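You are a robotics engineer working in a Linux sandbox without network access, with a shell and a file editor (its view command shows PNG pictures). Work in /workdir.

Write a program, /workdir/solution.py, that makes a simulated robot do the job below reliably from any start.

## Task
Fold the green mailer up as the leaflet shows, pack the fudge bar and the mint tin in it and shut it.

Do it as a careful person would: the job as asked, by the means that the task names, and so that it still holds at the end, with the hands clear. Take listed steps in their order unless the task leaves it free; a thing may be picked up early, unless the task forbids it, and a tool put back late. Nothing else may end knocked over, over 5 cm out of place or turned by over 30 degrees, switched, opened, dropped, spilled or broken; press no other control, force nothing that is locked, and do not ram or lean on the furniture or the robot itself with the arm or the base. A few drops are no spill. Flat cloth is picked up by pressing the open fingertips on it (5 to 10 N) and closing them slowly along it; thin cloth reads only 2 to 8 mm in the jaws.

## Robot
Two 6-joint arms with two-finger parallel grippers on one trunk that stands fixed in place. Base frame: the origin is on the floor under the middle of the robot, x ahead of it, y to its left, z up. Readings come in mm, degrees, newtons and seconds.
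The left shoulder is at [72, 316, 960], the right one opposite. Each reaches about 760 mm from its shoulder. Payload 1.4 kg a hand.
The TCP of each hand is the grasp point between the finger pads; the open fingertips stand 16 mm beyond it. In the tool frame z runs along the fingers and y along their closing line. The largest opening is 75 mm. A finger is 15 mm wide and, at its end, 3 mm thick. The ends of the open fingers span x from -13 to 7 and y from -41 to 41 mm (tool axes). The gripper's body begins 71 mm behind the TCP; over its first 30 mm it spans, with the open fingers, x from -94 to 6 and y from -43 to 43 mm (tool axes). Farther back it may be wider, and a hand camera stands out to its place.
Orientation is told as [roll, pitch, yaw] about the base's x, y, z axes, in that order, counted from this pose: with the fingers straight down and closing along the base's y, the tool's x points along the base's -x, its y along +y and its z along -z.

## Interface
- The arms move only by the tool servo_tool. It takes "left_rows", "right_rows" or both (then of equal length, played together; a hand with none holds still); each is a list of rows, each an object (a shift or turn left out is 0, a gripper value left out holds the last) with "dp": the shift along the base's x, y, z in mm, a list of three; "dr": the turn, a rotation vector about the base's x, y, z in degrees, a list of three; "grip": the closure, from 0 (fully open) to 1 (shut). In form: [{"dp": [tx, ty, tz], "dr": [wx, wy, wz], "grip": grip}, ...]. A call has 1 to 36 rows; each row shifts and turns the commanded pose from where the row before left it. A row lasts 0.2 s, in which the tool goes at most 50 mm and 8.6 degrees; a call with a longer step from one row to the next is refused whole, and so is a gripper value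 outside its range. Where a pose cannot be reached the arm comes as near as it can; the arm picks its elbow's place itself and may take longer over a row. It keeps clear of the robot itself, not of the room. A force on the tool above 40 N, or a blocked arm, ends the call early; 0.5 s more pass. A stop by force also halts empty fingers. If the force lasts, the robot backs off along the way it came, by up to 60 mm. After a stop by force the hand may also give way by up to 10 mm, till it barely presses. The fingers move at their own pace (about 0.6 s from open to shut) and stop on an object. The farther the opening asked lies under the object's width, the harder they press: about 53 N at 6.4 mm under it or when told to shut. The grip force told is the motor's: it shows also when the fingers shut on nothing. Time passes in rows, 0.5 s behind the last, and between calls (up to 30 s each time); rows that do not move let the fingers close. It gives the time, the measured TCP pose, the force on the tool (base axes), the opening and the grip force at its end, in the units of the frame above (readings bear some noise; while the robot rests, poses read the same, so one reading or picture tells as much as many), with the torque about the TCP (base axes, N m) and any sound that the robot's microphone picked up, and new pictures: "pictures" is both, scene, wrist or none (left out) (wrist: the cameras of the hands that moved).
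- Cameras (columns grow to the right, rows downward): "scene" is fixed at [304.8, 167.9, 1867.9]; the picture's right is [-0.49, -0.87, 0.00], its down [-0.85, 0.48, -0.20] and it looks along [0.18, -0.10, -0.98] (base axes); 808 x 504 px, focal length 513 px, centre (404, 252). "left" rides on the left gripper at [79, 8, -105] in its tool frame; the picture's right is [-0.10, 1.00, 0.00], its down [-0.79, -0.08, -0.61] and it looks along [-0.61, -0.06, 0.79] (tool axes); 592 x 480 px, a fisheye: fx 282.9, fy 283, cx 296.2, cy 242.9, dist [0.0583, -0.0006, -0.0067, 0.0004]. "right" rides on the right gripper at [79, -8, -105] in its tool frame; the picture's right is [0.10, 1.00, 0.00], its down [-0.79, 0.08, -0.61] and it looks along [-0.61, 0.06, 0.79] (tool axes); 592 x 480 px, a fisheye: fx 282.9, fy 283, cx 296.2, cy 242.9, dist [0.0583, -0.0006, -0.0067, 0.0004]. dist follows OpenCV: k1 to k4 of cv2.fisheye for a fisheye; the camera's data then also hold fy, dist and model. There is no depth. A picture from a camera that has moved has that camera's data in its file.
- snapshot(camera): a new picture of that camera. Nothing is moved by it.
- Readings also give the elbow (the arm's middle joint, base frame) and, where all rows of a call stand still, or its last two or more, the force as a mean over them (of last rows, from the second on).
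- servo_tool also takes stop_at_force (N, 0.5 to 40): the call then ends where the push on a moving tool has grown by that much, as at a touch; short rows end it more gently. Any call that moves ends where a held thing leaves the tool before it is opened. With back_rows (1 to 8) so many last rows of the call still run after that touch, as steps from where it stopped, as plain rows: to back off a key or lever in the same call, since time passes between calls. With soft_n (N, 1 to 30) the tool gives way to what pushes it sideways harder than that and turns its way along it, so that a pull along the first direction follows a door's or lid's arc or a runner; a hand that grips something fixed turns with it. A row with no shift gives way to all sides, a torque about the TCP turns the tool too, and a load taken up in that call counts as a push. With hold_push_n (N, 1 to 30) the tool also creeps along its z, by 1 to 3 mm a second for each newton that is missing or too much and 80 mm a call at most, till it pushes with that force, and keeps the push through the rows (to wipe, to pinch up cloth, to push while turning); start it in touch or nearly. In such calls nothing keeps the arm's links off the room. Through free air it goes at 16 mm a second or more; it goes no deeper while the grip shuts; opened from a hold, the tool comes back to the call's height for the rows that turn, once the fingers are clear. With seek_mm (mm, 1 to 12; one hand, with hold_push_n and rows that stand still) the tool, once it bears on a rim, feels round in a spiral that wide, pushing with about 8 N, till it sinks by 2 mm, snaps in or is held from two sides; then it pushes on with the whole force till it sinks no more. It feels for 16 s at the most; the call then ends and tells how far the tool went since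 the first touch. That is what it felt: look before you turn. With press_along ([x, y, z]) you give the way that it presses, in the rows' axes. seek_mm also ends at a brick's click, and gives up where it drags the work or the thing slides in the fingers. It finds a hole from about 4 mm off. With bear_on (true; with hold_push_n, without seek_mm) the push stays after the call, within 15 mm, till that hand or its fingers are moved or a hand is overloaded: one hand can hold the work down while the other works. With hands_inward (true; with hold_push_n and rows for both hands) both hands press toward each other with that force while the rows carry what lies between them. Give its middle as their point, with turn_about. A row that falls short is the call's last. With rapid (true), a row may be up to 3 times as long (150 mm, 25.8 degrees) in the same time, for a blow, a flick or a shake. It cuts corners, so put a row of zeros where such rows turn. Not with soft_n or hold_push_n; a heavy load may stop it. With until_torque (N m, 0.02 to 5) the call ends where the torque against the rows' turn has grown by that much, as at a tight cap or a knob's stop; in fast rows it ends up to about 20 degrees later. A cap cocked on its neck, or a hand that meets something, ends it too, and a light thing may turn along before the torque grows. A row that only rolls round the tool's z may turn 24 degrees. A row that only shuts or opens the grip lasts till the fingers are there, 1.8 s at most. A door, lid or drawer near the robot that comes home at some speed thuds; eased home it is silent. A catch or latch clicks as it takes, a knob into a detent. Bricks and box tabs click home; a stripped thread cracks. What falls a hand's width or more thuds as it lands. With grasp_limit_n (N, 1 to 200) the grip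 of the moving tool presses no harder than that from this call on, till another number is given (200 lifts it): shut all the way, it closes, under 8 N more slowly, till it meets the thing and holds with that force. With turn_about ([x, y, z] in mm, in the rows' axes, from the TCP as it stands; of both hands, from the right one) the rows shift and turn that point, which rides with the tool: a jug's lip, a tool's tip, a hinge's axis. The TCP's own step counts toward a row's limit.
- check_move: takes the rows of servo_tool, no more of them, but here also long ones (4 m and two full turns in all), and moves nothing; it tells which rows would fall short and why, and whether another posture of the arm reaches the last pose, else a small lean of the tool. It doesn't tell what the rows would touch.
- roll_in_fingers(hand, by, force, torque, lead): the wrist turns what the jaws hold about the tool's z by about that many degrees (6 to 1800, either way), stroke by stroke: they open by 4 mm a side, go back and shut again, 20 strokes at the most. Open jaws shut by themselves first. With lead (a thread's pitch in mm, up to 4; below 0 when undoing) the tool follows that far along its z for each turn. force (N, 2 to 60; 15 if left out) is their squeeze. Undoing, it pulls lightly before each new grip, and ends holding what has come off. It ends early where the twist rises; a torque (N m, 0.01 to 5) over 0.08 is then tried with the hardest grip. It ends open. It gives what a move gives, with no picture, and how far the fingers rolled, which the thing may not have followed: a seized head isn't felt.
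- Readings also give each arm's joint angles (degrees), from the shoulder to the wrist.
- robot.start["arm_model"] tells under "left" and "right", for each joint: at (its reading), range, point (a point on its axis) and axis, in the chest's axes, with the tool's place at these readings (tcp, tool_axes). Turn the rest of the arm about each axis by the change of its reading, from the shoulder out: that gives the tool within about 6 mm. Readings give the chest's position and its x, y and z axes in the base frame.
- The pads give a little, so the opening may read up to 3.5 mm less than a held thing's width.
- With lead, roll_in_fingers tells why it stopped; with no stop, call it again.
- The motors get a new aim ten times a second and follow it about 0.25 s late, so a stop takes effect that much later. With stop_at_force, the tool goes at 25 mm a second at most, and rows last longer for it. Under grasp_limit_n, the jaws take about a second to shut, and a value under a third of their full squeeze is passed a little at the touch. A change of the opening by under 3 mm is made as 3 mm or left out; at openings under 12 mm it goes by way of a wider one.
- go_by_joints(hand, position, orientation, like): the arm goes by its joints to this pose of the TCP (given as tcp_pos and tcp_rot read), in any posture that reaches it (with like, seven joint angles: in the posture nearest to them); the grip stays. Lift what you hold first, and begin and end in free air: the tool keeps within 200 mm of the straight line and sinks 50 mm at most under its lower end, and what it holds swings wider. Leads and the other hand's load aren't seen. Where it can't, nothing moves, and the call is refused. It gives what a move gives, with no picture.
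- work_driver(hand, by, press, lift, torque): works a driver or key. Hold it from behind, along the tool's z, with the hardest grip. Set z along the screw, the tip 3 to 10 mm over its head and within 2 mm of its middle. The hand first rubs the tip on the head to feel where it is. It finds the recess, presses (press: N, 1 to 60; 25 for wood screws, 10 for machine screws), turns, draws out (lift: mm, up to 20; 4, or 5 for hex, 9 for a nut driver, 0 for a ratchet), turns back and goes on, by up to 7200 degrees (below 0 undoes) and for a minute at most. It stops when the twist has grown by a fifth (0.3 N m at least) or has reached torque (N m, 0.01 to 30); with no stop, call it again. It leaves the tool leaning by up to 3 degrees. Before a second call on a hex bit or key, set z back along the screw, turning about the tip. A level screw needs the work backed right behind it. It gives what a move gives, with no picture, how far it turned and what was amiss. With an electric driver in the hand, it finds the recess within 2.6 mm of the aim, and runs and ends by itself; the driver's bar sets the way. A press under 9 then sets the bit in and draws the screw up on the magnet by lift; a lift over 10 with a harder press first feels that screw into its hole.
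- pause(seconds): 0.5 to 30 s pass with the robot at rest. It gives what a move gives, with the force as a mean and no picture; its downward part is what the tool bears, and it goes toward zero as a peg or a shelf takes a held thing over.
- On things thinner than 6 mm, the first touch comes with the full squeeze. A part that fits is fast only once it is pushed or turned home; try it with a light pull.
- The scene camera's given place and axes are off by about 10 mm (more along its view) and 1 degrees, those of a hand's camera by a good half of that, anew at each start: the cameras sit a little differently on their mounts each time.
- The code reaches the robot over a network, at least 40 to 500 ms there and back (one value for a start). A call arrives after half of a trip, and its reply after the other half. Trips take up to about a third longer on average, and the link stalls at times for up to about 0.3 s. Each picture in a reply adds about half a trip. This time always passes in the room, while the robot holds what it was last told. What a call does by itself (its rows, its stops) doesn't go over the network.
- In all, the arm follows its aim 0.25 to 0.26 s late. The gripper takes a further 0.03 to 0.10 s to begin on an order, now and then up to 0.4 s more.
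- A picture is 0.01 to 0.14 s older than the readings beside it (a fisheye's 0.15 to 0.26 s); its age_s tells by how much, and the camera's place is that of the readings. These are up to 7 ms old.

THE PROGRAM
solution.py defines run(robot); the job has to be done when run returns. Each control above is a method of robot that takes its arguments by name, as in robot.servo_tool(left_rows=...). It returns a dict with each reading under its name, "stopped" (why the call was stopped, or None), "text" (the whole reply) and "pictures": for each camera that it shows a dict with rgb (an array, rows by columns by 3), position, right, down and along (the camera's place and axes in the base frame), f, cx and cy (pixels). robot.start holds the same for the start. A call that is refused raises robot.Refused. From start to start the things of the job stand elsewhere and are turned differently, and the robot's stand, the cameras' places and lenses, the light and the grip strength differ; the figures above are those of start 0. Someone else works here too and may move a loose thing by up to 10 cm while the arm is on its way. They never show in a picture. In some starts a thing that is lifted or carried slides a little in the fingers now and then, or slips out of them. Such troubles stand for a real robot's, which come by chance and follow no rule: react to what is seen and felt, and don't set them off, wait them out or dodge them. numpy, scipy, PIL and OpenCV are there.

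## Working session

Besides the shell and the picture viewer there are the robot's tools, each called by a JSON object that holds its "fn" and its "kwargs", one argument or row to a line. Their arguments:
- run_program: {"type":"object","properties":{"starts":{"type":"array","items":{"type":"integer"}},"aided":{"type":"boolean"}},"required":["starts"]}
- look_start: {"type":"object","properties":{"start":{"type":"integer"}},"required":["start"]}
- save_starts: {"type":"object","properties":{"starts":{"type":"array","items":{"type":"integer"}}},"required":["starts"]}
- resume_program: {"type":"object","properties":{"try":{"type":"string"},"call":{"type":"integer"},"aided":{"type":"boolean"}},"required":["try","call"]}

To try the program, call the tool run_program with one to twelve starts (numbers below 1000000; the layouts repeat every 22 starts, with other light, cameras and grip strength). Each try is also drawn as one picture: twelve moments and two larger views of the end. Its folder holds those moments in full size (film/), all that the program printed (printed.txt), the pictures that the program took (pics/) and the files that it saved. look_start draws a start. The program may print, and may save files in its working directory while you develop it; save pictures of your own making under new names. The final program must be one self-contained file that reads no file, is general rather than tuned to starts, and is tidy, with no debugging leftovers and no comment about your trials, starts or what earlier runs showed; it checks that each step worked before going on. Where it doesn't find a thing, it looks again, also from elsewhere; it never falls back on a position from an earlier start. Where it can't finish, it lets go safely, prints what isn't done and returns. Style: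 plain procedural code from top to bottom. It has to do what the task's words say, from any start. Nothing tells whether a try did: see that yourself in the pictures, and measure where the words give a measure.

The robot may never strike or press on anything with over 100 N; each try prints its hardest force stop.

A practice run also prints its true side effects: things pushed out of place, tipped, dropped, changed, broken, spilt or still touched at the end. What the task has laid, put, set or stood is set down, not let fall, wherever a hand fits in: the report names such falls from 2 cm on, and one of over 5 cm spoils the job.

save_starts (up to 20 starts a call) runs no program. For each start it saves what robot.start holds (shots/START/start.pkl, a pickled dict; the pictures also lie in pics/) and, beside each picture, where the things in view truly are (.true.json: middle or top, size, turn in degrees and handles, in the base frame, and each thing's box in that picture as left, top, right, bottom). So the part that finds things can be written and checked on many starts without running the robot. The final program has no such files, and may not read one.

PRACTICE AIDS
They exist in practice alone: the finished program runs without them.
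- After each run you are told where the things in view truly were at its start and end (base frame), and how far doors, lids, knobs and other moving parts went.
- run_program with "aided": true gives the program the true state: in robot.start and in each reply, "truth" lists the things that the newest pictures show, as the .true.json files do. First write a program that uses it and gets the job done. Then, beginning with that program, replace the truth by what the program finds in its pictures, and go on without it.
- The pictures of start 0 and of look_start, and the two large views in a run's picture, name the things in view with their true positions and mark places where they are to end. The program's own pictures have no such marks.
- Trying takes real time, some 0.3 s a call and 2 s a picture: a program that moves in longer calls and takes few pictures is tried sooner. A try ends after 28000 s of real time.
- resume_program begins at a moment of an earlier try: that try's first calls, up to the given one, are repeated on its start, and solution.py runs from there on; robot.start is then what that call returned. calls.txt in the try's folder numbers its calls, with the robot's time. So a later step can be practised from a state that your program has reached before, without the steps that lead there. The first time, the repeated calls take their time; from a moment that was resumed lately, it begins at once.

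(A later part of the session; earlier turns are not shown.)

```bash
cd /workdir && cat dev/parts/40_motion.py dev/parts/60_tools.py
```

```text
# ---------------------------------------------------------------- moving

def joints_now(hand):
    return np.array(rig.reply[hand + "_joint angles"])[JOINTS]


def pose_now(hand):
    return true_pose(rig.arms[hand], joints_now(hand))


def aimed_pose(hand):
    return true_pose(rig.arms[hand], rig.arms[hand].posture)


def width_now(hand):
    return rig.reply[hand + "_width"]


def stop(position, axes, opening=None, force=(0, 0, 0)):
    """A waypoint: the hand's pose, its opening, and the force that it puts on what it touches there."""
    return position, axes, opening, np.array(force, float)


def play(tracks, **options):
    """Send each hand's track, a list of (posture, opening, force), one row for each entry."""
    count = max(len(track) for track in tracks.values())
    for first in range(0, count, 36):
        rows, before = {}, {hand: dict(vars(rig.arms[hand])) for hand in tracks}
        for hand, track in tracks.items():
            arm = rig.arms[hand]
            rows[hand + "_rows"] = []
            for i in range(first, min(count, first + 36)):
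                arm.posture, opening, arm.force = track[min(i, len(track) - 1)]
                aim = leaning_in(arm, arm.posture, arm.force)
                (p0, r0), (p1, r1) = model_pose(arm, arm.aim), model_pose(arm, aim)
                row = {"dp": (p1 - p0 - TIP * (r1[:, 2] - r0[:, 2])).tolist(), "dr": rotvec(r1 @ r0.T).tolist()}
                if opening != arm.opening:
                    row["grip"] = float(1 - opening / OPEN)
                rows[hand + "_rows"].append(row)
                arm.aim, arm.opening = aim, opening
        try:
            rig.reply = rig.robot.servo_tool(**rows, **options)
        except rig.robot.Refused as refusal:
            for hand in tracks:
                vars(rig.arms[hand]).update(before[hand])
            raise Failed(f"a move was refused: {refusal}") from None
        rig.clicks += "click" in rig.reply["text"]
        if rig.reply["stopped"] or "out of reach" in rig.reply["text"]:
            for hand in HANDS if rig.reply["stopped"] else tracks:
                arm = rig.arms[hand]
                arm.aim = arm.posture = joints_now(hand)
                arm.force = np.zeros(3)
            raise Failed("a move was cut short: %s" % (rig.reply["stopped"] or "out of reach"))


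def straight_track(hand, stops, speed=80, turn=32, start=None):
    """The track through the stops in straight lines; None if it is out of reach."""
    arm = rig.arms[hand]
    joints, opening, force = start or (arm.posture, arm.opening, arm.force)
    (position, axes), track = true_pose(arm, joints), []
    for target, target_axes, target_opening, target_force in stops:
        target_opening = opening if target_opening is None else target_opening
        shift, swing = target - position, rotvec(target_axes @ axes.T)
        steps = int(np.ceil(max(np.linalg.norm(shift) / (0.2 * speed), np.linalg.norm(swing) / (0.2 * turn),
                                np.linalg.norm(target_force - force) / (0.05 * speed), 0.5)))
        for share in np.arange(1, steps + 1) / steps:
            joints = solve_joints(arm, (position + share * shift, rotation(share * swing) @ axes), joints)
            if joints is None:
                return None
            track.append((joints, round(opening + share * (target_opening - opening), 1),
                          force + share * (target_force - force)))
        position, axes, opening, force = target, target_axes, target_opening, target_force
    return track


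def move(hand, stops, speed=80, turn=32, hold=0.0, **options):
    """Take one hand through the stops, and let it stay at the last for `hold` seconds."""
    track = straight_track(hand, stops, speed, turn)
    if track is None:
        raise Failed(f"the {hand} hand can't reach its path")
    play({hand: track + track[-1:] * round(hold / 0.2)}, **options)


def set_opening(hand, opening, hold=0.6, **options):
    arm = rig.arms[hand]
    play({hand: [(arm.posture, opening, arm.force)] * max(1, round(hold / 0.2))}, **options)


def joint_track(hand, postures, opening):
    """The track that goes by the joints from each of the postures to the next."""
    arm, track = rig.arms[hand], []
    for a, b in zip(postures, postures[1:]):
        poses = [model_pose(arm, joints) for joints in np.linspace(a, b, 9)]
        rows = max(max(np.linalg.norm(p1 - p0) / 42, np.linalg.norm(rotvec(r1 @ r0.T)) / 8)
                   for (p0, r0), (p1, r1) in zip(poses, poses[1:]))
        track += list(np.linspace(a, b, int(8 * rows) + 2)[1:])
    return [(joints, arm.opening if i < len(track) // 3 else opening, np.zeros(3)) for i, joints in enumerate(track)]


def obstacle_points():
    points = [mailer_points(box.place, box.folds), mailer_points(box.place, box.folds, "rim"), rig.fixtures]
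    points += [item_points(name, place) for name, place in rig.items.items()]
    points = np.vstack(points)
    return points[points[:, 2] > 5]


def route(hand, goal, opening):
    """A track to the posture `goal` that keeps clear of everything, or None."""
    arm, obstacles = rig.arms[hand], obstacle_points()
    widths = {opening, arm.opening}

    def clearance(joints):
        return min(min(room_clearance(hand, joints, w, obstacles), self_clearance(hand, joints, w) + 8) for w in widths)

    def is_clear(a, b):
        ends = [(nodes[i], room) for i, room in enumerate(room_at_ends) if i in (a, b)]
        return all(clearance(joints) >= min([14] + [room - 1 + 0.3 * np.abs(joints - end).max() for end, room in ends])
                   for joints in np.linspace(nodes[a], nodes[b], int(np.abs(nodes[a] - nodes[b]).max() / 2.5) + 4)[1:-1])

    nodes, aside = [arm.posture, goal], vec(0, -SIDE[hand], 0)
    room_at_ends = [clearance(joints) for joints in nodes]
    for end in nodes[:2]:
        position, axes = true_pose(arm, end)
        places = [position - d * axes[:, 2] for d in (40, 100)] + [position + vec(0, 0, d) for d in (50, 120)]
        places += [vec(*position[:2], z) + d * aside + vec(x, 0, 0)
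                   for z in (position[2] + 40, 200, 275) for d in (0, 110, 220) for x in (0, -80)]
        nodes += [solve_joints(arm, (place, axes), end) for place in places]
        nodes += [posture(hand, (place, tool_axes(0, 0, back))) for place in places[4:] for back in (0, 30) if place[2] > 190]
    nodes = np.array(nodes[:2] + [joints for joints in nodes[2:] if joints is not None and clearance(joints) > 14])
    costs, checked = np.linalg.norm((nodes[:, None] - nodes) * vec(1, 1, 1, 0.7, 0.7, 0.4), axis=2) + 4, set()
    for _ in range(400):
        before = dijkstra(costs, indices=0, return_predecessors=True)[1]
        if before[1] < 0:
            break
        way = [1]
        while way[0] != 0:
            way.insert(0, before[way[0]])
        for a, b in zip(way, way[1:]):
            if (a, b) not in checked and not is_clear(a, b):
                costs[a, b] = costs[b, a] = 0
                break
            checked.add((a, b))
        else:
            return joint_track(hand, list(nodes[way]), opening)
    return None


def travel(hand, place, hold=0.2, **options):
    """Go through free air to a stop."""
    goal = posture(hand, place)
    track = None if goal is None else route(hand, goal, rig.arms[hand].opening if place[2] is None else place[2])
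    if track is None:
        raise Failed(f"the {hand} hand finds no way to its place")
    play({hand: track + track[-1:] * round(hold / 0.2)}, **options)


def rest_pose(hand):
    return stop(vec(290, -330 * SIDE[hand], 190), tool_axes(0), 0)


def is_resting(hand):
    return np.linalg.norm(aimed_pose(hand)[0] - rest_pose(hand)[0]) < 0.2


def rest(hand):
    if not is_resting(hand):
        travel(hand, rest_pose(hand))


def let_go(hand):
    """Open the fingers round what they hold, setting an item down first."""
    arm, width = rig.arms[hand], width_now(hand)
    position, axes = pose_now(hand)
    if arm.opening == 0 and width > 40:
        with suppress(Failed):
            move(hand, [stop(vec(*position[:2], 9), axes)], 25, stop_at_force=10)
    if arm.opening == 0 and width > 1.5:
        set_opening(hand, min(OPEN, width + 14))


def draw_back(hand):
    position, axes = pose_now(hand)
    for back, up in ((70, 50), (35, 70), (0, 90), (70, 0), (35, 0)):
        stops = [stop(position - b * axes[:, 2] + vec(0, 0, z), axes) for b, z in ((0, 0), (back, 0), (back, up))]
        if straight_track(hand, stops):
            return move(hand, stops, hold=0.2)


def take_bearings(hand):
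    """In free air, tell the robot outright where the hand is to stand, as a stop may have changed its command."""
    arm = rig.arms[hand]
    joints = joints_now(hand)
    rig.reply = rig.robot.go_by_joints(hand=hand, position=list(rig.reply[hand + "_tcp_pos"]),
                                       orientation=list(rig.reply[hand + "_tcp_rot"]))
    arm.aim = arm.posture = joints
    arm.force = np.zeros(3)


def withdraw():
    """Take both hands off their work and back to their rests."""
    busy = [hand for hand in HANDS if not is_resting(hand)]
    busy.sort(key=lambda hand: -pose_now(hand)[0][2])
    for action in (let_go, draw_back, take_bearings, rest, rest):
        for hand in busy:
            with suppress(Failed, rig.robot.Refused):
                action(hand)


# ---------------------------------------------------------------- holding the mailer down, and lifting a flap

def planned(hand, stops):
    """A few postures along the stops, and how much room they leave to the joints' limits and the robot itself."""
    first = posture(hand, stops[0])
    track = None if first is None else straight_track(hand, stops, 250, 100, (first, stops[0][2], stops[0][3]))
    if track is None:
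        return None, -np.inf
    away = posture(OTHER[hand], rest_pose(OTHER[hand]))
    return track, min(min(2 * joint_margin(rig.arms[hand], joints), self_clearance(hand, joints, opening, away))
                      for joints, opening, _ in track)


def hold_stops(point, axes, force):
    point = point - vec(0, 0, min(axes[2] @ (x, y, 0) for x in (-5, 6) for y in (-3, 3)))
    return [stop(point + vec(0, 0, 25), axes, 0), stop(point, axes, 0), stop(point, axes, 0, (0, 0, -force))]


def hold_down(hand, stops):
    travel(hand, stops[0])
    move(hand, stops[1:], 50)


def let_up(hand, height=30):
    position, axes = aimed_pose(hand)
    move(hand, [stop(position, axes), stop(position + vec(0, 0, height), axes)], 100)


def grip_card(hand, force):
    set_opening(hand, 0, 1.2, grasp_limit_n=force)
    if not 1.2 < width_now(hand) < 9:
        raise Failed(f"the {hand} hand hasn't got the card")


def flap_frame(crease, outward, flip, back=0.0):
    """Gives stops for the outer fingertip in the upright plane that runs from a point of a crease toward `outward`."""
    out = yawed(outward)[:, 0]

    def at(distance, height, tilt, opening, push=0.0, lift=0.0):
        axes = tool_axes(outward + 90 * flip, flip * tilt, back)
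        point = vec(*crease[:2], height) + distance * out
        return stop(point + axes[:, 1] * flip * opening / 2, axes, opening, vec(0, 0, lift) - push * out)

    return at


def work(hand, stops, speed=80, turn=32, hold=0.0):
    """Take a hand through the stops; the other one, if it holds the mailer down, leans against its push."""
    track, other = straight_track(hand, stops, speed, turn), rig.arms[OTHER[hand]]
    if track is None:
        raise Failed(f"the {hand} hand can't reach its path")
    track += track[-1:] * round(hold / 0.2)
    bracing = [(other.posture, other.opening, vec(*-0.5 * force[:2], other.force[2])) for _, _, force in track]
    play({hand: track, OTHER[hand]: bracing} if other.force[2] < 0 else {hand: track})


def swing(hand, stops, speed=80):
    """Push a flap round through the stops, each aimed farther by what the soft arm fell short at those before."""
    extra = np.zeros(3)
    for position, axes, opening, force in stops:
        work(hand, [stop(position + extra, axes, opening, force)], speed)
        extra = np.clip(extra + 0.6 * (position - pose_now(hand)[0]), -14, 14)


def bear_down(hand, force, hold=0.0):
    """Press with this force where the fingertips now stand."""
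    move(hand, [stop(pose_now(hand)[0], aimed_pose(hand)[1], None, force)], 100, hold=hold)


def lift_stops(at, length, angle, push=10):
    """Set a fingertip against a flat flap's edge, carry the edge up by friction, and let it go."""
    stops = [at(length + 12, 25, 6, 40), at(length + 12, 0, 6, 40, 0, -3), at(length, 0, 6, 40, 4, -4),
             at(length, 0, 6, 40, push, -4)]
    for a in np.linspace(0, angle, 7)[1:]:
        stops.append(at(length * cos(a), length * sin(a) + 0.5, 6 - 0.85 * a, 40, push * cos(a) + 2 * sin(a), 2 * cos(a) - push * sin(a)))
    return stops + [stop(*stops[-1][:3]), at(length + 15, length * sin(angle), 10, 40)]


def lift_edge(hand, stops):
    travel(hand, stops[0])
    move(hand, stops[1:2], 60, hold=0.2)
    work(hand, stops[2:4], 40, hold=0.2)
    work(hand, stops[4:-2], 90, hold=1)
    work(hand, stops[-2:], 120)


def pushing(at, angle, radius, force=0.0, tilt=50, down=0.0):
    """The stop at which shut fingers bear on the back of a flap that stands at `angle`."""
    return at(radius * cos(angle) + 4 * sin(angle), radius * sin(angle) - 3 * cos(angle) + 1.5, tilt, 0,
              force * sin(angle), force * cos(angle) - down)
```

```bash
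cd /workdir && cat dev/parts/65_slide.py dev/parts/70_walls.py dev/parts/72_ears.py
```

```text
# ---------------------------------------------------------------- laying the blank out

MIDDLE = vec(0, 55, 0)
PRESS_POINTS = [(s * u, v) for s in (-1, 1) for u, v in
                ((190, 0), (125, 0), (110, -88), (110, 88), (55, -88), (45, 250), (95, 185), (40, 175), (0, 0))]


def placed(place, points):
    return points @ yawed(place[2]).T + vec(place[0], place[1], 0)


def way_between(start, goal, steps):
    """Places on the way from start to goal at which the mailer keeps off the leaflet."""
    rim = mailer_points((0, 0, 0), box.folds, "rim")
    places = []
    for share in np.linspace(0, 1, steps + 1):
        yaw = start[2] + share * wrap(goal[2] - start[2])
        middle = (1 - share) * placed(start, MIDDLE) + share * placed(goal, MIDDLE)
        place = vec(*(middle - yawed(yaw) @ MIDDLE)[:2], yaw)
        place[0] -= max(0, placed(place, rim)[:, 0].max() - rig.table.far + 20) * min(1, 5 * share)
        places.append(place)
    return places


def plan_stroke(way, force):
    """Two fingertips' stops that press on the flat blank, as far apart as can be, and take it along the way."""
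    options, obstacles = {hand: [] for hand in HANDS}, obstacle_points()
    for u, v in PRESS_POINTS:
        path = np.array([placed(place, vec(u, v, CARD)) for place in way])
        for hand in HANDS if path[:, 0].min() > rig.table.near + 15 else ():
            arm, axes = rig.arms[hand], tool_axes(0, SIDE[hand] * 20)
            stops = hold_stops(path[0], axes, force)
            stops += [stop(stops[1][0] + b - path[0], axes, 0, 0.6 * force * unit(b - a + 1e-6) - vec(0, 0, force))
                      for a, b in zip(path, path[1:])]
            stops.append(stop(stops[-1][0] + vec(0, 0, 25), axes, 0))
            postures = [posture(hand, place) for place in stops]
            if all(joints is not None for joints in postures):
                aims = [leaning_in(arm, joints, place[3]) for joints, place in zip(postures, stops)]
                if min(min(2 * joint_margin(arm, aim), self_clearance(hand, aim, 0),
                           least_distance(arm_balls(hand, aim, 0), arm.radii + 12, obstacles, 0)) for aim in aims) > 8:
                    options[hand].append((path[0], stops, aims))
    pairs = [(left, right) for left in options["left"] for right in options["right"] if left[0][1] > right[0][1] + 60]
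    for left, right in sorted(pairs, key=lambda pair: -np.linalg.norm(pair[0][0] - pair[1][0])):
        if all(self_clearance("left", a, 0, b) > 14 for a, b in zip(left[2], right[2])):
            return {"left": left[1], "right": right[1]}
    return None


def move_both(stops, speed=80, turn=32, hold=0.0):
    tracks = {hand: straight_track(hand, stops[hand], speed, turn) for hand in stops}
    if None in tracks.values():
        raise Failed("a hand can't reach its path")
    count = max(len(track) for track in tracks.values())
    return play({hand: [track[(i + 1) * len(track) // count - 1 if i >= count // len(track) else 0] for i in range(count)]
                 + track[-1:] * round(hold / 0.2) for hand, track in tracks.items()})


def is_at(goal, distance, turn):
    return (abs(wrap(goal[2] - box.place[2])) < turn
            and np.linalg.norm(placed(goal, MIDDLE) - placed(box.place, MIDDLE)) < distance)


def sideways_place():
    """Where the blank lies with its lid toward one hand and its front wall toward the other."""
    x = np.clip(400, rig.table.near + 95, rig.table.near + 180)
    return vec(x, 35, 180) if cos(box.place[2]) < -0.5 else vec(x, -35, 0)


def slide_blank():
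    """Slide and turn the flat blank by one stroke toward its sideways place, under two fingertips."""
    goal = sideways_place()
    turn, distance = abs(wrap(goal[2] - box.place[2])), np.linalg.norm(placed(goal, MIDDLE) - placed(box.place, MIDDLE))
    beyond = box.place + 1.2 * vec(*(goal - box.place)[:2], wrap(goal[2] - box.place[2]))
    way = way_between(box.place, beyond, int(turn / 3.5 + distance / 12) + 2)
    for count in (14, 10, 7, 4):
        stops = plan_stroke(way[:count + 1], 6)
        if stops:
            break
    else:
        raise Failed("the hands can't reach the blank")
    for hand in sorted(HANDS, key=lambda hand: -self_clearance(hand, posture(hand, stops[hand][0]), 0)):
        travel(hand, stops[hand][0], hold=0)
    move_both({hand: stops[hand][1:3] for hand in HANDS}, 60)
    move_both({hand: stops[hand][3:-1] for hand in HANDS}, 90)
    move_both({hand: [stop(*pose_now(hand)), stops[hand][-1]] for hand in HANDS}, 150)
    box.place = way[:count + 1][-2]


# ---------------------------------------------------------------- the front and back walls

def hands_by_side():
    """The hands on the front's side and on the lid's side, and the u of the line along which both work."""
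    lid_left = cos(box.place[2]) > 0
    return ("right", "left", -25) if lid_left else ("left", "right", 25)


def across(hand, u, v, toward, back=0.0):
    """Stops in the plane across the crease at v; `toward` is 1 for the lid's side and -1 for the front's."""
    return flap_frame(on_box(u, v, 0), box.place[2] + 90 * toward, SIDE[hand], back)


def holding(hand, u, v, lean, back=0.0, force=18):
    """Stops that press on the flat card with the wrist leaning to the hand's own side."""
    return hold_stops(on_box(u, v, CARD), tool_axes(wrap(4 * box.place[2]) / 4, SIDE[hand] * lean, back), force)


def rock_floor_up():
    """Hold the back wall down and lift the front edge, so that the back crease keeps the blank off the table."""
    front, back, u = hands_by_side()
    hold_down(back, holding(back, u, 105, 25, force=20))
    lift_edge(front, lift_stops(across(front, u, FLOOR_V, -1), FRONT_EDGE + FLOOR_V, 30))


def start_front_wall():
    rock_floor_up()
    front, back, u = hands_by_side()
    at = across(front, u, -FLOOR_V, -1)
    move(front, [at(WALL + 20, 30, 50, 0), at(WALL + 14, 5, 50, 0), at(WALL - 15, 4, 50, 0)], 100)
    let_up(back)
    stops = holding(back, u, 12, 20)
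    move(back, stops[:1])
    move(back, stops[1:], 50)
    work(front, [pushing(at, a, 47, 6) for a in (25, 50)], 100, hold=0.6)
    work(front, [at(80, 25, 50, 0), at(80, 70, 50, 0)], 100)
    let_up(back, 50)
    box.folds.update(floor=3, front=24, back=6)


def fold_back_wall():
    front, back, u = hands_by_side()
    at, length = across(back, u, FLOOR_V, 1), TUCK_EDGE - FLOOR_V
    travel(back, at(length + 20, 40, 50, 0))
    hold = holding(front, u, -35, 51, force=22)
    hold_down(front, hold)
    box.folds["floor"] = 0
    move(back, [at(length + 14, 5, 50, 0), at(length - 16, 5, 50, 0)])
    work(back, [pushing(at, a, 212, 1.5) for a in (15, 30, 45, 60, 75, 90)], 180, hold=1.2)
    work(back, [pushing(at, a, 212, 0, tilt) for a, tilt in ((70, 50), (50, 52), (32, 60))] + [at(150, 45, 68, 0)], 200)
    work(back, [pushing(at, 45, 52, 0, 68)], 120)
    swing(back, [pushing(at, a, 53, 7, 78 - a / 5) for a in (60, 78, 96, 112, 126, 139)])
    forward = on_box(0, -1, 0) - on_box(0, 0, 0)
    bear_down(back, 4 * forward - vec(0, 0, 13))
    aside = stop(hold[1][0] + vec(0, 0, 8) - 175 * hold[1][1][:, 2], hold[1][1])
    move(front, [hold[1], aside], 150)
    for wait in (0.4, 0.4, 7):
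        bear_down(back, 5 * forward - vec(0, 0, 21), wait)
    move(back, [pushing(at, 140, 48, 0, 48, 6), pushing(at, 130, 48, 0, 50, 2)], 60)
    move(front, [stop(hold[1][0] + vec(0, 0, 10), hold[1][1]), hold[2]], 120)
    work(back, [pushing(at, a, 48, 0, 60) for a in (115, 98, 80)] + [at(70, 60, 50, 0)], 100)
    at = across(back, u, FLOOR_V, 1, 45)
    work(back, [at(70, 255, 10, 0), at(-65, 255, 5, 0), at(-65, 208, 5, 0)], 200, 40)
    work(back, [at(30, 208, 5, 0)], 100, hold=0.4)
    work(back, [at(-55, 190, 5, 0)], 100)
    let_up(front, 50)
    box.folds["back"] = 80


def fold_front_wall():
    front, back, u = hands_by_side()
    at = across(front, -0.7 * u, -FLOOR_V, -1)
    travel(front, at(WALL + 25, 55, 58, 0))
    hold_down(back, holding(back, 1.1 * u, 12, 3, 17))
    move(front, [at(WALL + 14, 4, 58, 0), at(WALL - 15, 4, 58, 0)], 100)
    swing(front, [pushing(at, a, 49, 7, 56 + a / 16) for a in (25, 45, 63, 81, 98, 113, 127)])
    work(front, [pushing(at, 141, 49, 10, 64, 2)], 60, hold=5)
    work(front, [pushing(at, a, 47, 0, 58) for a in (120, 95, 70)] + [at(75, 60, 50, 0)], 100)
    let_up(back, 80)
    box.folds["front"] = 80


def turn_box():
    """Take the mailer by its front wall and turn that toward the robot."""
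    _, hand, u = hands_by_side()
    angle, goal = box.folds["front"] + 6, facing_place()

    def grasp(place, height, above=0.0):
        axes = tool_axes(place[2] + 90 + 90 * SIDE[hand], SIDE[hand] * (angle - 90), 24)
        return stop(placed(place, vec(1.6 * u, -FLOOR_V - 38 * cos(angle), 38 * sin(angle) + height)) - above * axes[:, 2], axes)

    travel(hand, stop(*grasp(box.place, 0, 42)[:2], 50))
    move(hand, [grasp(box.place, 0)], 100)
    grip_card(hand, 15)
    way = [box.place + share * vec(*(goal - box.place)[:2], wrap(goal[2] - box.place[2])) for share in np.linspace(0, 1, 9)]
    move(hand, [grasp(place, 3) for place in way] + [grasp(goal, 0)], 100, 40)
    set_opening(hand, 50)
    move(hand, [grasp(goal, 0, 45)], 100)
    box.place = goal


# ---------------------------------------------------------------- the ears and the side walls

def facing_place():
    """Where the mailer stands with its front wall toward the robot."""
    return vec(max(392, rig.table.near + 68), 0, -90)


def bearing(name, point, folds, axes, force=0.0, gap=4.0):
    """The stop at which shut fingers bear on the outside of a panel, at a point of the flat blank, with these folds."""
    turn, origin = panel_frames(box.place, {**box.folds, **folds})[name]
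    return stop(turn @ vec(*point, -gap) + origin, axes, 0, force * turn[:, 2])


def box_axes(hand, lean, back, heading=0.0):
    """Tool axes for the mailer with its lid away from the robot; lean and heading count toward the hand's own side."""
    return tool_axes(box.place[2] + 90 - SIDE[hand] * heading, SIDE[hand] * lean, back)


def on_front_wall(hand, angle=90.0, height=0.0, down=0.0, above=0.0):
    """The stop at which a hand, leaning to its own side, has the middle of the front wall between its fingers."""
    axes = box_axes(hand, angle - 90, 48, -90)
    along = yawed(box.place[2]) @ vec(0, -cos(angle), sin(angle))
    return stop(on_box(SIDE[hand] * 5, -FLOOR_V, 1.5 + height) + (28 + above) * along, axes, None, (0, 0, -down))


def grip_front_wall(hand):
    """Take the front wall, stand it upright, and hold the mailer down by it."""
    angle = box.folds["front"]
    travel(hand, stop(*on_front_wall(hand, angle, above=60)[:2], 40))
    move(hand, [on_front_wall(hand, angle)], hold=0.2)
    grip_card(hand, 25)
    if not is_at(facing_place(), 12, 4):
        move(hand, [on_front_wall(hand, angle, 3)])
        box.place = facing_place()
        move(hand, [on_front_wall(hand, angle, 3)], 60, 20)
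    move(hand, [on_front_wall(hand, angle, down=6), on_front_wall(hand, down=12)], 60)
    box.folds["front"] = 90


def release_front_wall(hand):
    move(hand, [on_front_wall(hand)])
    set_opening(hand, 36)
    move(hand, [on_front_wall(hand, above=65)], 120)


def fold_ear(hand, end):
    """Sweep an ear round as far as it goes and hold it there, so that it stays at about a right angle."""
    name, s = f"{hand} {end} ear", SIDE[hand]
    if end == "back":
        point, approach = (s * (EAR_U + 38), FLOOR_V + 18), [on_box(s * 168, 98, 45), on_box(s * 122, 96, 20)]
        tools = (45, 4, 0), (48, -8, 16), (53, -10, 26), (55, -9, 28), (57, -6, 28), (58, -3, 29), (58, 0, 32)
    else:
        point, approach = (s * (EAR_U + 38), -FLOOR_V - 26), [on_box(s * 165, -100, 70), on_box(s * 128, -92, 26)]
        tools = (35, 5), (35, 5), (35, 10), (35, 15), (30, 20), (25, 22), (22, 22)
    axes = [box_axes(hand, *tool) for tool in tools]
    travel(hand, stop(approach[0], axes[0], 0))
    move(hand, [stop(approach[1], axes[0])], 100)
    work(hand, [bearing(name, point, {name: a}, tool, 2.5) for a, tool in zip((0, 25, 50, 75, 100, 120), axes)], 100)
    work(hand, [bearing(name, point, {name: 153 if end == "back" else 135}, axes[-1], 3)], 60, hold=4)
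    work(hand, [bearing(name, point, {name: a}, axes[4]) for a in (110, 80, 55)], 100)
    box.folds[name] = 92


def stand_back_wall(hand):
    """Push the lid from behind, by its wing, till the back wall's ears stand on the floor."""
    s, axes = SIDE[hand], box_axes(hand, 58, 8)

    def behind(u, angle):
        return bearing(hand + " wing", (s * u, 185), {"back": angle, "lid": 0, hand + " wing": 0}, axes, gap=7)

    travel(hand, stop(*behind(172, 60)[:2], 0))
    move(hand, [behind(110, 60), behind(110, 80)], 100)
    move(hand, [behind(110, 100)], 50, hold=0.6)
    move(hand, [behind(110, 86), behind(172, 86)], 100)
    box.folds["back"] = 91


def astride(hand, u, height, opening=None, down=0.0, v=12):
    """The stop at which a hand has its side's doubled wall between the fingers."""
    return stop(on_box(SIDE[hand] * u, v, height), box_axes(hand, 0, 42), opening, (0, 0, -down))


def roll_side_wall(hand):
    """Raise the outer wall, and roll the inner wall over the ears and down into the mailer."""
    s, holder = SIDE[hand], OTHER[hand]

    def crank(outer, roll, radius, v, lean, back, force, opening=0):
        folds = {hand + " outer": outer, hand + " top": roll / 2, hand + " inner": roll / 2}
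        position, axes, _, push = bearing(hand + " inner", (s * (163 + radius), v), folds, box_axes(hand, lean, back), force, 3)
        return stop(position - s * axes[:, 1] * opening / 2, axes, opening, push)

    low = box_axes(hand, 50, 0)
    travel(hand, stop(on_box(s * (SIDE_EDGE + 20), -25, 35), low, 0))
    move(holder, [on_front_wall(holder, 90), on_front_wall(holder, 90, 20)], 60)
    move(hand, [stop(on_box(s * (SIDE_EDGE + 14), -25, 5), low), stop(on_box(s * (SIDE_EDGE - 9), -25, 5), low)])
    move(holder, [on_front_wall(holder), on_front_wall(holder, down=12)], 60)
    work(hand, [crank(a, 0, 44, v, 50, back, 2) for a, v, back in ((15, -15, 0), (35, -8, 8), (55, 0, 18), (75, 6, 28), (92, 10, 36))], 130)
    work(hand, [crank(92, roll, 40, 12, lean, 42, 5, opening) for roll, lean, opening in ((25, 35, 0), (45, 18, 0), (65, 5, 30), (80, 0, 66))], 80)
    work(hand, [astride(hand, 85, 62, 66, 6), astride(hand, 85, 42, 58, 8), astride(hand, 85, 24, 46, 4)], 60, hold=0.4)
    work(hand, [astride(hand, 87, 20, 32, 2), astride(hand, 90, 20, 16)], 20)


def press_home(hand):
    """Press on the doubled wall's top with the palm, ever harder, up to a firm push; then ease off."""
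    for down in range(12, 37, 4):
        move(hand, [astride(hand, 90, 8, down=down, v=24)], 40, hold=0.2)
        if rig.reply[hand + "_wrist_force"][2] > 26:
            break
    move(hand, [astride(hand, 90, 8, down=6, v=24)])


def pinch_wall(hand):
    """Pinch the doubled wall till its tabs stand over their slots, and keep it so with a light grip."""
    set_opening(hand, 0, 1.0, grasp_limit_n=38)
    if width_now(hand) > 9.5:
        move(hand, [astride(hand, 90, 34)], 20, hold=0.4)
        move(hand, [astride(hand, 90, 20)], 40)
    for force in (7.5, 11, 11, 14):
        set_opening(hand, 14, 0.2)
        set_opening(hand, 0, 1.2, grasp_limit_n=force)
        if width_now(hand) < 9.6 and rig.reply[hand + "_finger_force"] < 19:
            break


def seat_tabs(hand):
    """Press the doubled wall down through the pinching fingers till its tabs click into their slots."""
    clicks = rig.clicks
    for _ in range(4):
        pinch_wall(hand)
        move(hand, [astride(hand, 90, 8, down=4, v=24)], 30)
        press_home(hand)
        set_opening(hand, 16)
        press_home(hand)
        if rig.clicks > clicks:
            break
        move(hand, [astride(hand, 90, 20)], 60)
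    move(hand, [astride(hand, 90, 12, 26, v=22), astride(hand, 90, 30, 36), astride(hand, 90, 95, v=-15)], 100)
    return rig.clicks > clicks


def fold_ears(hand):
    grip_front_wall(OTHER[hand])
    for end in ("back", "front"):
        if box.folds[f"{hand} {end} ear"] < 70:
            fold_ear(hand, end)
    rest(hand)
    release_front_wall(OTHER[hand])


def is_rolled(hand):
    return box.folds[hand + " outer"] > 78 and box.folds[hand + " top"] + box.folds[hand + " inner"] > 150


def fold_side_wall(hand):
    rolled = is_rolled(hand)
    grip_front_wall(OTHER[hand])
    if rolled:
        travel(hand, astride(hand, 90, 95, 36, v=-15))
        move(hand, [astride(hand, 90, 30), astride(hand, 90, 20, 16)], 60)
    else:
        if not box.latched:
            stand_back_wall(hand)
        roll_side_wall(hand)
    box.folds.update({f"{hand} {part}": 90 for part in ("outer", "top", "inner", "front ear", "back ear")})
    if seat_tabs(hand):
        box.latched.add(hand)
        box.folds.update(front=90, back=90)
    rest(hand)
    release_front_wall(OTHER[hand])
```

```bash
cd /workdir && cat dev/parts/75_items.py dev/parts/78_lid.py dev/parts/90_run.py dev/driver.py
```

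```text
# ---------------------------------------------------------------- the fudge bar and the mint tin

SQUEEZE = {"fudge bar": 5, "mint tin": 10}
PACKING_TILT = 35
PARKING_TILTS = (0, 18, 35, 48)


def on_item(place, back, height=0.0, opening=None):
    """The stop at which a hand has an item between its fingers, with the hand's bulge along the item."""
    return stop(placed(place, vec(back / 12, 0, 4 + back / 12 + height)), tool_axes(place[2], 0, back), opening)


def plan_carry(place, way, backs):
    """The hand, the turn and the tilt with which an item at `place` can be carried along the way, or None."""
    options = []
    for hand in HANDS:
        for back in backs:
            for turn in (0, 180):
                start = place + vec(0, 0, turn)
                stops = [on_item(start, back, 50, 70), on_item(start, back)]
                stops += [on_item(point, back, height) for point, height in [(start, 16)] + way]
                options.append((min(planned(hand, stops)[1], 50) - abs(back - 25) / 10, hand, turn, back))
    room, *choice = max(options)
    return choice if room > 8 else None


def carry(name, way, backs):
    """Pick an item up, and set it down at the end of the way, a list of (place, height)."""
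    choice = plan_carry(rig.items[name], way, backs)
    if choice is None:
        raise Failed(f"no hand can take the {name}")
    hand, turn, back = choice
    start = rig.items[name] + vec(0, 0, turn)
    travel(hand, on_item(start, back, 50, 70), hold=0.4)
    seen = fit_item(name, take_views(hand))
    change = None if seen is None else vec(*(seen - start)[:2], wrap(2 * (seen[2] - start[2])) / 2)
    if change is None or np.linalg.norm(change) > 16:
        raise Failed(f"the {name} is no longer where it was")
    start = start + change
    move(hand, [on_item(start, back, 30), on_item(start, back)], 60, hold=0.2)
    set_opening(hand, 0, 2, grasp_limit_n=SQUEEZE[name])
    if not 42 < width_now(hand) < 54:
        raise Failed(f"the {hand} hand hasn't got the {name}")
    goal, floor = way[-1]
    move(hand, [on_item(place, back, height) for place, height in [(start, 16)] + way[:-1]], 130, 40)
    move(hand, [on_item(goal, back, floor + 14)], 70, hold=0.2)
    move(hand, [stop(*on_item(goal, back, floor)[:3], (0, 0, -2))], 30, hold=0.2)
    set_opening(hand, 55)
    move(hand, [on_item(goal, back, way[-2][1] + 20)], 80)
    rig.items[name] = goal


def room_beside_work(name, place):
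    """How far an item at this place keeps from where the blank and the low parts of the hands will move."""
    points, xs = item_points(name, place)[:, :2], sorted([sideways_place()[0], facing_place()[0]])
    way = np.vstack([mailer_points(step, box.folds)[::3, :2] for step in way_between(box.place, sideways_place(), 8)])
    from_hands = np.maximum(np.abs(points[:, 1]) - 362, np.maximum(xs[0] - 60 - points[:, 0], points[:, 0] - xs[1] - 130))
    return min(least_distance(points, np.full(len(points), 15), way, 0), from_hands.min())


def parking_place(name):
    """The place toward the end of the table, on the item's side, that is most out of the way."""
    table, place = rig.table, rig.items[name]
    side, end = (1, table.left) if place[1] > 0 else (-1, -table.right)
    spots = [vec(x + max(350, table.near + 62), side * min(y, end - 32), 0) for y in (440, 500) for x in (0, 60, 120)]
    spots.sort(key=lambda spot: -(min(room_beside_work(name, spot), 25) // 5))
    return next((spot for spot in spots if plan_carry(place, [(spot, 0)], PARKING_TILTS)), spots[0])


def is_aside(name):
    place = rig.items[name]
    if room_beside_work(name, place) > 0 and plan_carry(place, [(vec(400, np.sign(place[1]) * 170, 0), 16)], [PACKING_TILT]):
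        return True
    return np.linalg.norm((parking_place(name) - place)[:2]) < 18 and abs(sin(place[2])) < 0.2


def put_aside(name):
    spot = parking_place(name)
    carry(name, [(spot, 16), (spot, 0)], PARKING_TILTS)


def pack(name):
    """Lay an item on the mailer's floor, beside the other one if that is in already."""
    def across_box(place):
        return ((place - box.place) @ yawed(box.place[2]))[0]

    side, floor = np.sign(across_box(rig.items[name])), CARD
    beside = vec(*on_box(side * 165, 4, 0)[:2], box.place[2] + 90)
    for other, place in rig.items.items():
        if other != name and in_mailer(place):
            side = -np.sign(across_box(place))
            if min(-side * across_box(point) for point in item_points(other, place)) < -4:
                floor += ITEMS[other][2]
    goal = vec(*on_box(side * 31.5, 4, 0)[:2], beside[2])
    carry(name, [(beside, 16), (beside, 82), (goal, 82), (goal, floor)], [PACKING_TILT])


# ---------------------------------------------------------------- the wings, the tuck and the lid

CREASE_MOMENT = 290.0


def from_side(hand, tilt, turn=0.0):
    """Tool axes with the jaws closing along v, the wrist tilted to the hand's own side and turned toward the front."""
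    return rotation(yawed(box.place[2])[:, 0] * turn) @ box_axes(hand, 0, tilt, -90)


def front_finger(hand, point, axes, opening, force=(0, 0, 0)):
    """The stop at which the fingertip on the front's side is at the point."""
    return stop(point - SIDE[hand] * axes[:, 1] * opening / 2, axes, opening, force)


def on_panel(name, point, folds):
    """Where a point of the flat blank is with these folds, and the way that its panel's inside faces."""
    turn, origin = panel_frames(box.place, {**box.folds, **folds})[name]
    return turn @ vec(*point) + origin, turn[:, 2]


def lid_lean():
    return box.folds["back"] + box.folds["lid"] - 90


def on_tuck(hand, angle, opening=None, down=0.0, away=0.0, rock=0.0):
    """The stop at which a hand has the tuck, bent by `angle`, between its fingers, with the mailer rocked back by `rock`."""
    axes, edge = from_side(hand, 46, lid_lean() + angle - rock), on_box(0, FLOOR_V + 1.5, 0)
    rocked = rotation(-rock * yawed(box.place[2])[:, 0])
    point = edge + rocked @ (on_panel("tuck", (SIDE[hand] * 18, TUCK_V + 22, 1.5), {"tuck": angle})[0] - edge)
    return stop(point - away * axes[:, 2], axes, opening, -down * rocked[:, 2])


def grip_tuck(hand):
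    """Take the tuck, and hold the lid and the mailer under it down by it."""
    travel(hand, on_tuck(hand, box.folds["tuck"], 50, away=80))
    move(hand, [on_tuck(hand, box.folds["tuck"])], hold=0.2)
    grip_card(hand, 25)
    move(hand, [on_tuck(hand, box.folds["tuck"], down=7)], 60)


def release_tuck(hand):
    move(hand, [on_tuck(hand, box.folds["tuck"])])
    set_opening(hand, 40)
    move(hand, [on_tuck(hand, box.folds["tuck"], away=80)], 100)


def fold_wing(hand):
    """Sweep a wing round with one finger and pinch it flat to the lid, so that it stays at over a right angle."""
    name, s, axes = hand + " wing", SIDE[hand], from_side(hand, 62, lid_lean())

    def sweeping(angle, force, radius=44, gap=3):
        point, inward = on_panel(name, (s * (WING_U + radius), LID_V + 60, -gap), {name: angle})
        return front_finger(hand, point, axes, 62, force * inward)

    def astride_lid(u, opening):
        return stop(on_panel("lid", (s * u, LID_V + 60, 3), {})[0], axes, opening)

    grip_tuck(OTHER[hand])
    travel(hand, sweeping(0, 0, 85, 25))
    move(hand, [sweeping(0, 0, 44, 22)], 100)
    swing(hand, [sweeping(a, 4, gap=6 - a / 30) for a in (15, 38, 60, 82, 104, 124, 142)])
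    work(hand, [astride_lid(44, 30)], 50)
    set_opening(hand, 0, 4, grasp_limit_n=14)
    move(hand, [astride_lid(48, 44)], 40, hold=0.4)
    move(hand, [sweeping(a, 0) for a in (130, 110, 90, 65)] + [sweeping(40, 0, 85)], 80)
    box.folds[name] = 100
    rest(hand)
    release_tuck(OTHER[hand])


def clawing(hand, lid, tuck, opening, lid_moment=0.0, tuck_moment=0.0, gap=2):
    """The stop at which the front fingertip bears on the tuck, with the other one behind the lid."""
    folds, crease_axis = {"lid": lid, "tuck": tuck}, yawed(box.place[2])[:, 0]
    point = on_panel("tuck", (SIDE[hand] * 5, TUCK_V + 40, -gap), folds)[0]
    levers = [np.cross(crease_axis, point - on_panel("lid", (0, v, 1.5), folds)[0]) for v in (LID_V, TUCK_V)]
    force = np.linalg.solve(levers + [crease_axis], vec(lid_moment, tuck_moment, 0))
    return front_finger(hand, point, from_side(hand, 66, max(-15, lid - 35)), opening, force)


def crease_tuck(hand):
    """Bend the held tuck forward; where the wrist goes no farther, rock the mailer back on its edge."""
    grip_tuck(hand)
    move(hand, [on_tuck(hand, angle - lid_lean(), down=7, rock=rock) for angle, rock in (
        (25, 0), (50, 0), (74, 0), (86, 7), (97, 14), (108, 22)) if angle > box.folds["tuck"]], 60, hold=4)
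    move(hand, [on_tuck(hand, angle - lid_lean(), down=6, rock=rock) for angle, rock in ((92, 14), (78, 7), (64, 0))], 50)
    box.folds["tuck"] = 62
    release_tuck(hand)


def shut_lid(hand):
    """Lead the pinched tuck in behind the front wall, and press the lid home."""
    def leading(lid, opening=None):
        position, axes, _, _ = clawing(hand, lid, 110, 43)
        return stop(position, axes, opening, (0, 0, -CREASE_MOMENT / (88 * sin(max(lid, 20) + 11))))

    def pressing(lid, turn, down):
        axes = from_side(hand, 60, turn)
        return stop(on_panel("lid", (0, TUCK_V - 34, -2), {"lid": lid})[0] + SIDE[hand] * 31 * axes[:, 1], axes, 62, (0, 0, -down))

    start = box.folds["tuck"]
    travel(hand, clawing(hand, 0, start, 62, gap=35))
    move(hand, [clawing(hand, 0, start, 62, gap=7)], 50)
    swing(hand, [clawing(hand, lid, tuck, 62, lid_moment, moment, 7) for lid, tuck, lid_moment, moment in (
        (4, start + 3, 90, 90), (6, 78, 130, 130), (8, 93, 130, 180), (10, 108, 160, 230))], 60)
    move(hand, [leading(12, 46)], 50)
    set_opening(hand, 0, 1.2, grasp_limit_n=13)
    for lid in (30, 45, 56, 65):
        move(hand, [leading(lid)], 50)
    set_opening(hand, 62, 0.4)
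    move(hand, [pressing(73, 15, 4)], 60)
    move(hand, [pressing(80, 0, 5), pressing(90, 0, 12)], 30, hold=1)
    move(hand, [pressing(90, 0, 0)])
    let_up(hand, 80)
    box.folds.update(lid=90, tuck=90)


# ---------------------------------------------------------------- the job

def survey():
    """Calibrate the hands on the flat blank, and find the table and the items."""
    for count in (8, 9, 12):
        try:
            map_table(calibrate(count))
            return locate(items=ITEMS)
        except Failed as trouble:
            print(f"While looking round: {trouble}.")
            withdraw()
    raise Failed("the things weren't found")


def step(what, is_done, action, *arguments, folds=(), items=(), tries=3):
    """A step of the job: its action is tried till the pictures after it show it done."""
    return SimpleNamespace(what=what, is_done=is_done, action=action, arguments=arguments, folds=folds, items=items, tries=tries)


def folded(angle, *names):
    return lambda: all(box.folds[name] > angle for name in names)


def job():
    ears = {hand: (hand + " back ear", hand + " front ear") for hand in HANDS}
    walls = ("front", "back", "lid") + ears["left"] + ears["right"]
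    steps = [step(f"putting the {name} aside", lambda name=name: is_aside(name), put_aside, name, items=[name])
             for name in ITEMS]
    steps += [
        step("laying the blank out", lambda: is_at(sideways_place(), 22, 6), slide_blank, items=ITEMS, tries=12),
        *steps,
        step("starting the front wall", folded(12, "front"), start_front_wall, folds=("front", "back", "floor")),
        step("folding the back wall up", folded(60, "back"), fold_back_wall, folds=walls),
        step("folding the front wall up", folded(66, "front"), fold_front_wall, folds=walls),
        step("turning the mailer", lambda: is_at(facing_place(), 45, 14), turn_box, folds=walls)]
    steps += [step(f"folding the {hand} ears in", folded(70, *ears[hand]), fold_ears, hand, folds=walls) for hand in HANDS]
    steps += [step(f"rolling the {hand} wall in", lambda hand=hand: is_rolled(hand) and hand in box.latched, fold_side_wall,
                   hand, folds=("front", "back", "lid", hand + " outer", hand + " inner")) for hand in HANDS[::-1]]
    steps += [step(f"packing the {name}", lambda name=name: in_mailer(rig.items[name]), pack, name,
                   folds=["lid"], items=ITEMS, tries=5) for name in ITEMS]
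    steps += [step(f"folding the {hand} wing", folded(84, hand + " wing"), fold_wing, hand,
                   folds=("lid", "tuck", hand + " wing")) for hand in HANDS[::-1]]
    return steps + [
        step("folding the tuck", folded(52, "tuck"), crease_tuck, "right", folds=("lid", "tuck")),
        step("shutting the lid", folded(84, "lid"), shut_lid, "right", folds=("lid", "tuck"))]


def carry_out(step):
    for _ in range(step.tries):
        if step.is_done():
            return
        try:
            step.action(*step.arguments)
        except Failed as trouble:
            print(f"While {step.what}: {trouble}.")
            withdraw()
        locate(step.folds, step.items)
    if not step.is_done():
        raise Failed(f"{step.what} didn't work")


def run(robot):
    get_ready(robot)
    steps = job()
    try:
        survey()
        while steps:
            carry_out(steps[0])
            steps.pop(0)
        print("The mailer is folded, packed and shut.")
    except Failed as trouble:
        withdraw()
        print(f"Stopped: {trouble}. Not done:", ", ".join(step.what for step in steps))
"""dev harness: builds the program from parts, logs every call with the truth, saves state for resume"""
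import sys,os,glob,types,pickle,time,traceback; import numpy as np, cv2
np.set_printoptions(precision=1,suppress=True,linewidth=200)
def source(): return ''.join(open(f).read() for f in sorted(glob.glob('/workdir/dev/parts/*.py')))
def build():
    M=types.ModuleType('main'); src=source(); exec(compile(src,'main','exec'),M.__dict__); M._src=src; return M
def short(n): return {'floor':'floor','front':'F','back':'B','lid':'L','tuck':'T'}.get(n) or ''.join(w[0] for w in n.split())
NAME={'front wall':'front','back wall':'back','lid':'lid','tuck':'tuck','tuck flap':'tuck','lid tuck':'tuck'}
for h in('left','right'): NAME.update({f'{h} front ear':f'{h} front ear',f'{h} back ear':f'{h} back ear',f'{h} lid wing':f'{h} wing',f'{h} outer wall':f'{h} outer',f'{h} wall top':f'{h} top',f'{h} inner wall':f'{h} inner'})
fm=lambda v,f='%.0f':','.join(f%x for x in v)
D=types.SimpleNamespace(n=0,folds={},place=None,gauge=None,items={},fresh=set(),tilt=0,z=0,shown={})
def P(*a): print(*a,file=open('log.txt','a'))
def note(r):
    D.fresh=set()
    for t in r.get('truth') or []:
        n=t['name']
        if n=='green mailer': D.place=np.array([*t['centre'][:2],t['yaw']],float); D.tilt=t['tilt']; D.z=t['centre'][2]-741; D.fresh.add('floor')
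        elif 'now' in t and n.startswith('green mailer'):
            k=NAME.get(n[13:],n[13:]); D.folds[k]=t['now']; D.fresh.add(k)
        elif n in('fudge bar','mint tin'): D.items[n]=np.array([*t['centre'][:2],t['yaw'],t['centre'][2]-749,t['tilt']],float)
class Wrap:
    def __init__(s,robot): s.r=robot; s.start=robot.start; s.Refused=robot.Refused
    def __getattr__(s,k):
        f=getattr(s.r,k)
        def call(**kw):
            r=f(**kw); D.n+=1; note(r); D.last=r; return r
        return call
def to_cal(p):
    a,b=D.gauge; d=b[2]-a[2]; c,s=np.cos(np.radians(d)),np.sin(np.radians(d)); return np.r_[b[:2]+np.array([[c,-s],[s,c]])@(p[:2]-a[:2]),p[2]+d]
def attach(M,robot,resume=None):
    note(robot.start); W=Wrap(robot); open('program.py','w').write(M._src)
    if resume:
        rig,box,d=pickle.load(open(resume,'rb')); M.rig.__dict__.update(rig); M.box.__dict__.update(box); D.__dict__.update(d); note(robot.start); M.rig.robot=W; M.rig.reply=robot.start
    play=M.play
    def logged(tracks,**k):
        fr=sys._getframe(1)
        while fr.f_code.co_name in('move','travel','set_opening','rest','work','hold_down','let_up','move_both','swing','bear_down'): fr=fr.f_back
        try: r=play(tracks,**k)
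        finally:
            Y=M.yawed(M.box.place[2]); R=M.rig.reply
            ch=[f'{short(n)}={a:.0f}' for n,a in D.folds.items() if abs(a-D.shown.get(n,0))>1.5]; D.shown.update({n:a for n,a in D.folds.items() if abs(a-D.shown.get(n,0))>1.5})
            pl=fm(D.place)+('/z%.0f,t%.0f'%(D.z,D.tilt) if D.tilt or D.z else '') if D.place is not None else ''
            if pl!=D.shown.get('pl'): ch.insert(0,'box'+pl); D.shown['pl']=pl
            for n,p in D.items.items():
                if fm(p)!=D.shown.get(n): ch.append(n[:4]+fm(p)); D.shown[n]=fm(p)
            P('%d %s:%d'%(D.n,fr.f_code.co_name,fr.f_lineno),*['%s @%s e%s F%s w%.1f/%.0f'%(h[0],fm((M.pose_now(h)[0]-M.on_box(0,0,0))@Y),fm((M.pose_now(h)[0]-M.aimed_pose(h)[0])@Y),fm(np.array(R[h+'_wrist_force'])@Y),M.width_now(h),R[h+'_finger_force']) for h in tracks],*ch,(R['stopped'] or '')[:80],*[l[:110] for l in R['text'].split('\n') if l.strip() and not l.startswith(('t:','left_','right_','chest','left joints','right joints','truth','stopped'))][:3])
        return r
    M.play=logged; return W
def save(M,tag):
    rig={k:v for k,v in M.rig.__dict__.items() if k not in('robot','reply')}; d={k:v for k,v in D.__dict__.items() if k!='last'}
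    pickle.dump((rig,dict(M.box.__dict__),d),open(f'{tag}.pkl','wb')); P(f'== {tag} call {D.n} t={M.rig.reply["t"]:.0f}')
def use_truth(M):
    def locate(*a,**k):
        M.box.place=to_cal(D.place); M.box.folds.update({n:a for n,a in D.folds.items() if n in M.PANELS})
        M.rig.items={n:to_cal(p) for n,p in D.items.items()}
    M.locate=locate; locate()
def snap(M,tag,*cams):
    for c in cams:
        r=M.rig.robot.snapshot(camera=c); cv2.imwrite(f'{tag}_{c}.png',r['pictures'][c]['rgb'][...,::-1])
def begin(robot,G,resume=None,truth=True):
    M=build(); W=attach(M,robot,resume and f'/workdir/runs/{resume}.pkl')
    if not resume:
        M.get_ready(W); views=M.calibrate(8); M.map_table(views); pickle.dump(views,open('views.pkl','wb'))
        if D.place is not None: D.gauge=(D.place.copy(),M.box.place.copy())
        P('gauge',D.gauge,len(views),M.rig.table)
        for h,a in M.rig.arms.items(): P(h,a.offsets,a.shift,a.tip_shift,a.camera[0]-a.mount[0])
    if truth: use_truth(M)
    if not resume: save(M,'cal')
    G.update({k:v for k,v in M.__dict__.items() if k[0]!='_' and k!='run'}); return M
def offline(state,G):
    M=build(); rig,box,d=pickle.load(open(f'/workdir/runs/{state}.pkl','rb')); M.rig.__dict__.update(rig); M.box.__dict__.update(box); D.__dict__.update(d)
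    G.update({k:v for k,v in M.__dict__.items() if k[0]!='_' and k!='run'}); return M

# ---- full-flow harness
def truth_now(M):
    if D.gauge is None or D.place is None: return None
    return dict(place=to_cal(D.place),folds=dict(D.folds),items={n:to_cal(p) for n,p in D.items.items()},raw={n:p.copy() for n,p in D.items.items()})
def main(robot,resume=None,first=None,last=None,cheat=False,hook=None):
    M=build(); W=attach(M,robot,resume and f'/workdir/runs/{resume}.pkl'); os.makedirs('looks',exist_ok=True)
    def say(*a,**k): P('PRINT',*a); print(*a,**k)
    M.print=say
    take,shots,shares=M.take_views,[],[]
    def take_views(*names):
        out=[]
        for name in names:
            pic=M.rig.robot.snapshot(camera=name)['pictures'][name]; v=M.make_view(name,pic); out.append(v)
            shots.append(dict(name=name,pic={k:x for k,x in pic.items() if k!='rgb'},png=cv2.imencode('.png',pic['rgb'])[1],reply={k:x for k,x in M.rig.reply.items() if k not in('pictures','text','truth')}))
        return out
    M.take_views=take_views
    def state(): return pickle.dumps(({k:v for k,v in M.rig.__dict__.items() if k not in('robot','reply')},dict(M.box.__dict__)))
    def watched(fname,report):
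        f=getattr(M,fname)
        def g(*a,**k):
            shots.clear(); shares.clear(); before=state(); t=time.process_time(); err=None
            try: return f(*a,**k)
            except M.Failed as e: err=e; raise
            finally:
                if shots:
                    T=truth_now(M); pickle.dump(dict(fn=fname,args=a,kw=k,before=before,shots=list(shots),truth=T),open('looks/%04d.pkl'%D.n,'wb'))
                    P('%d %s n=%d cpu%.0f'%(D.n,fname.upper(),len(shots),time.process_time()-t),report(T,*a,**k),err or '')
                    if cheat and T and fname!='calibrate':
                        M.box.place=T['place']; M.box.folds.update({n:x for n,x in T['folds'].items() if n in M.PANELS}); M.rig.items.update(T['items'])
        setattr(M,fname,g)
    def rep_box(T,a=(),items=()):
        s=fm(M.box.place)+(' err '+fm(np.r_[(M.box.place-T['place'])[:2],M.wrap(M.box.place[2]-T['place'][2])],'%.1f') if T else '')
        return s+' '+' '.join('%s=%.0f'%(short(n),M.box.folds[n])+('/%.0f'%T['folds'].get(n,-99) if T else '') for n in a)+' '+rep_items(T,items)+' share '+fm(shares,'%.2f')
    def rep_items(T,a):
        return ' '.join(n[:4]+' '+fm(p)+(' err '+fm(np.r_[(p-T['items'][n])[:2],M.wrap(2*(p[2]-T['items'][n][2]))/2],'%.1f') if T and n in T['items'] else '') for n,p in M.rig.items.items() if n in a)
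    watched('locate',rep_box)
    cal=M.calibrate
    def calibrate(n):
        views=cal(n)
        if D.place is not None: D.gauge=(D.place.copy(),M.box.place.copy())
        P('gauge',D.gauge,len(views))
        for h,a in M.rig.arms.items(): P(h,a.offsets,a.shift,a.tip_shift,a.camera[0]-a.mount[0])
        return views
    M.calibrate=calibrate; watched('calibrate',lambda T,n:'')
    item=M.fit_item
    def fit_item(name,views):
        r=item(name,views)
        if len(views)==1:
            T=truth_now(M); pickle.dump(dict(fn='fit_item',args=(name,),before=state(),shots=shots[-1:],truth=T),open('looks/%04d.pkl'%D.n,'wb'))
            P(D.n,'PREGRASP',name,None if r is None else fm(r),'was',fm(M.rig.items[name]),'true',T and name in T['items'] and fm(T['items'][name]))
        return r
    M.fit_item=fit_item
    fit=M.fit_mailer
    def fit_mailer(*a):
        r=fit(*a); shares.append(r[2]); return r
    M.fit_mailer=fit_mailer
    job,carry=M.job,M.carry_out; count=[first or 0]
    M.job=lambda:job()[first or 0:last]
    def carry_out(step):
        if count[0]==0 and not resume: P(M.rig.table); save(M,'s00')
        P('--',count[0],step.what); n=D.n; carry(step); count[0]+=1
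        if D.n!=n: save(M,'s%02d'%count[0])
    M.carry_out=carry_out
    if resume:
        M.get_ready=lambda r:None; M.survey=lambda:None
        M.box.__dict__.setdefault('latched',set())
        M.rig.__dict__.setdefault('clicks',0)
    if hook: hook(M)
    try: M.run(W)
    except Exception: P(traceback.format_exc()); raise
    finally: P('END call %d t=%.0f'%(D.n,M.rig.reply['t']),' '.join('%s=%.0f'%(short(n),a) for n,a in D.folds.items()))
    return M
```

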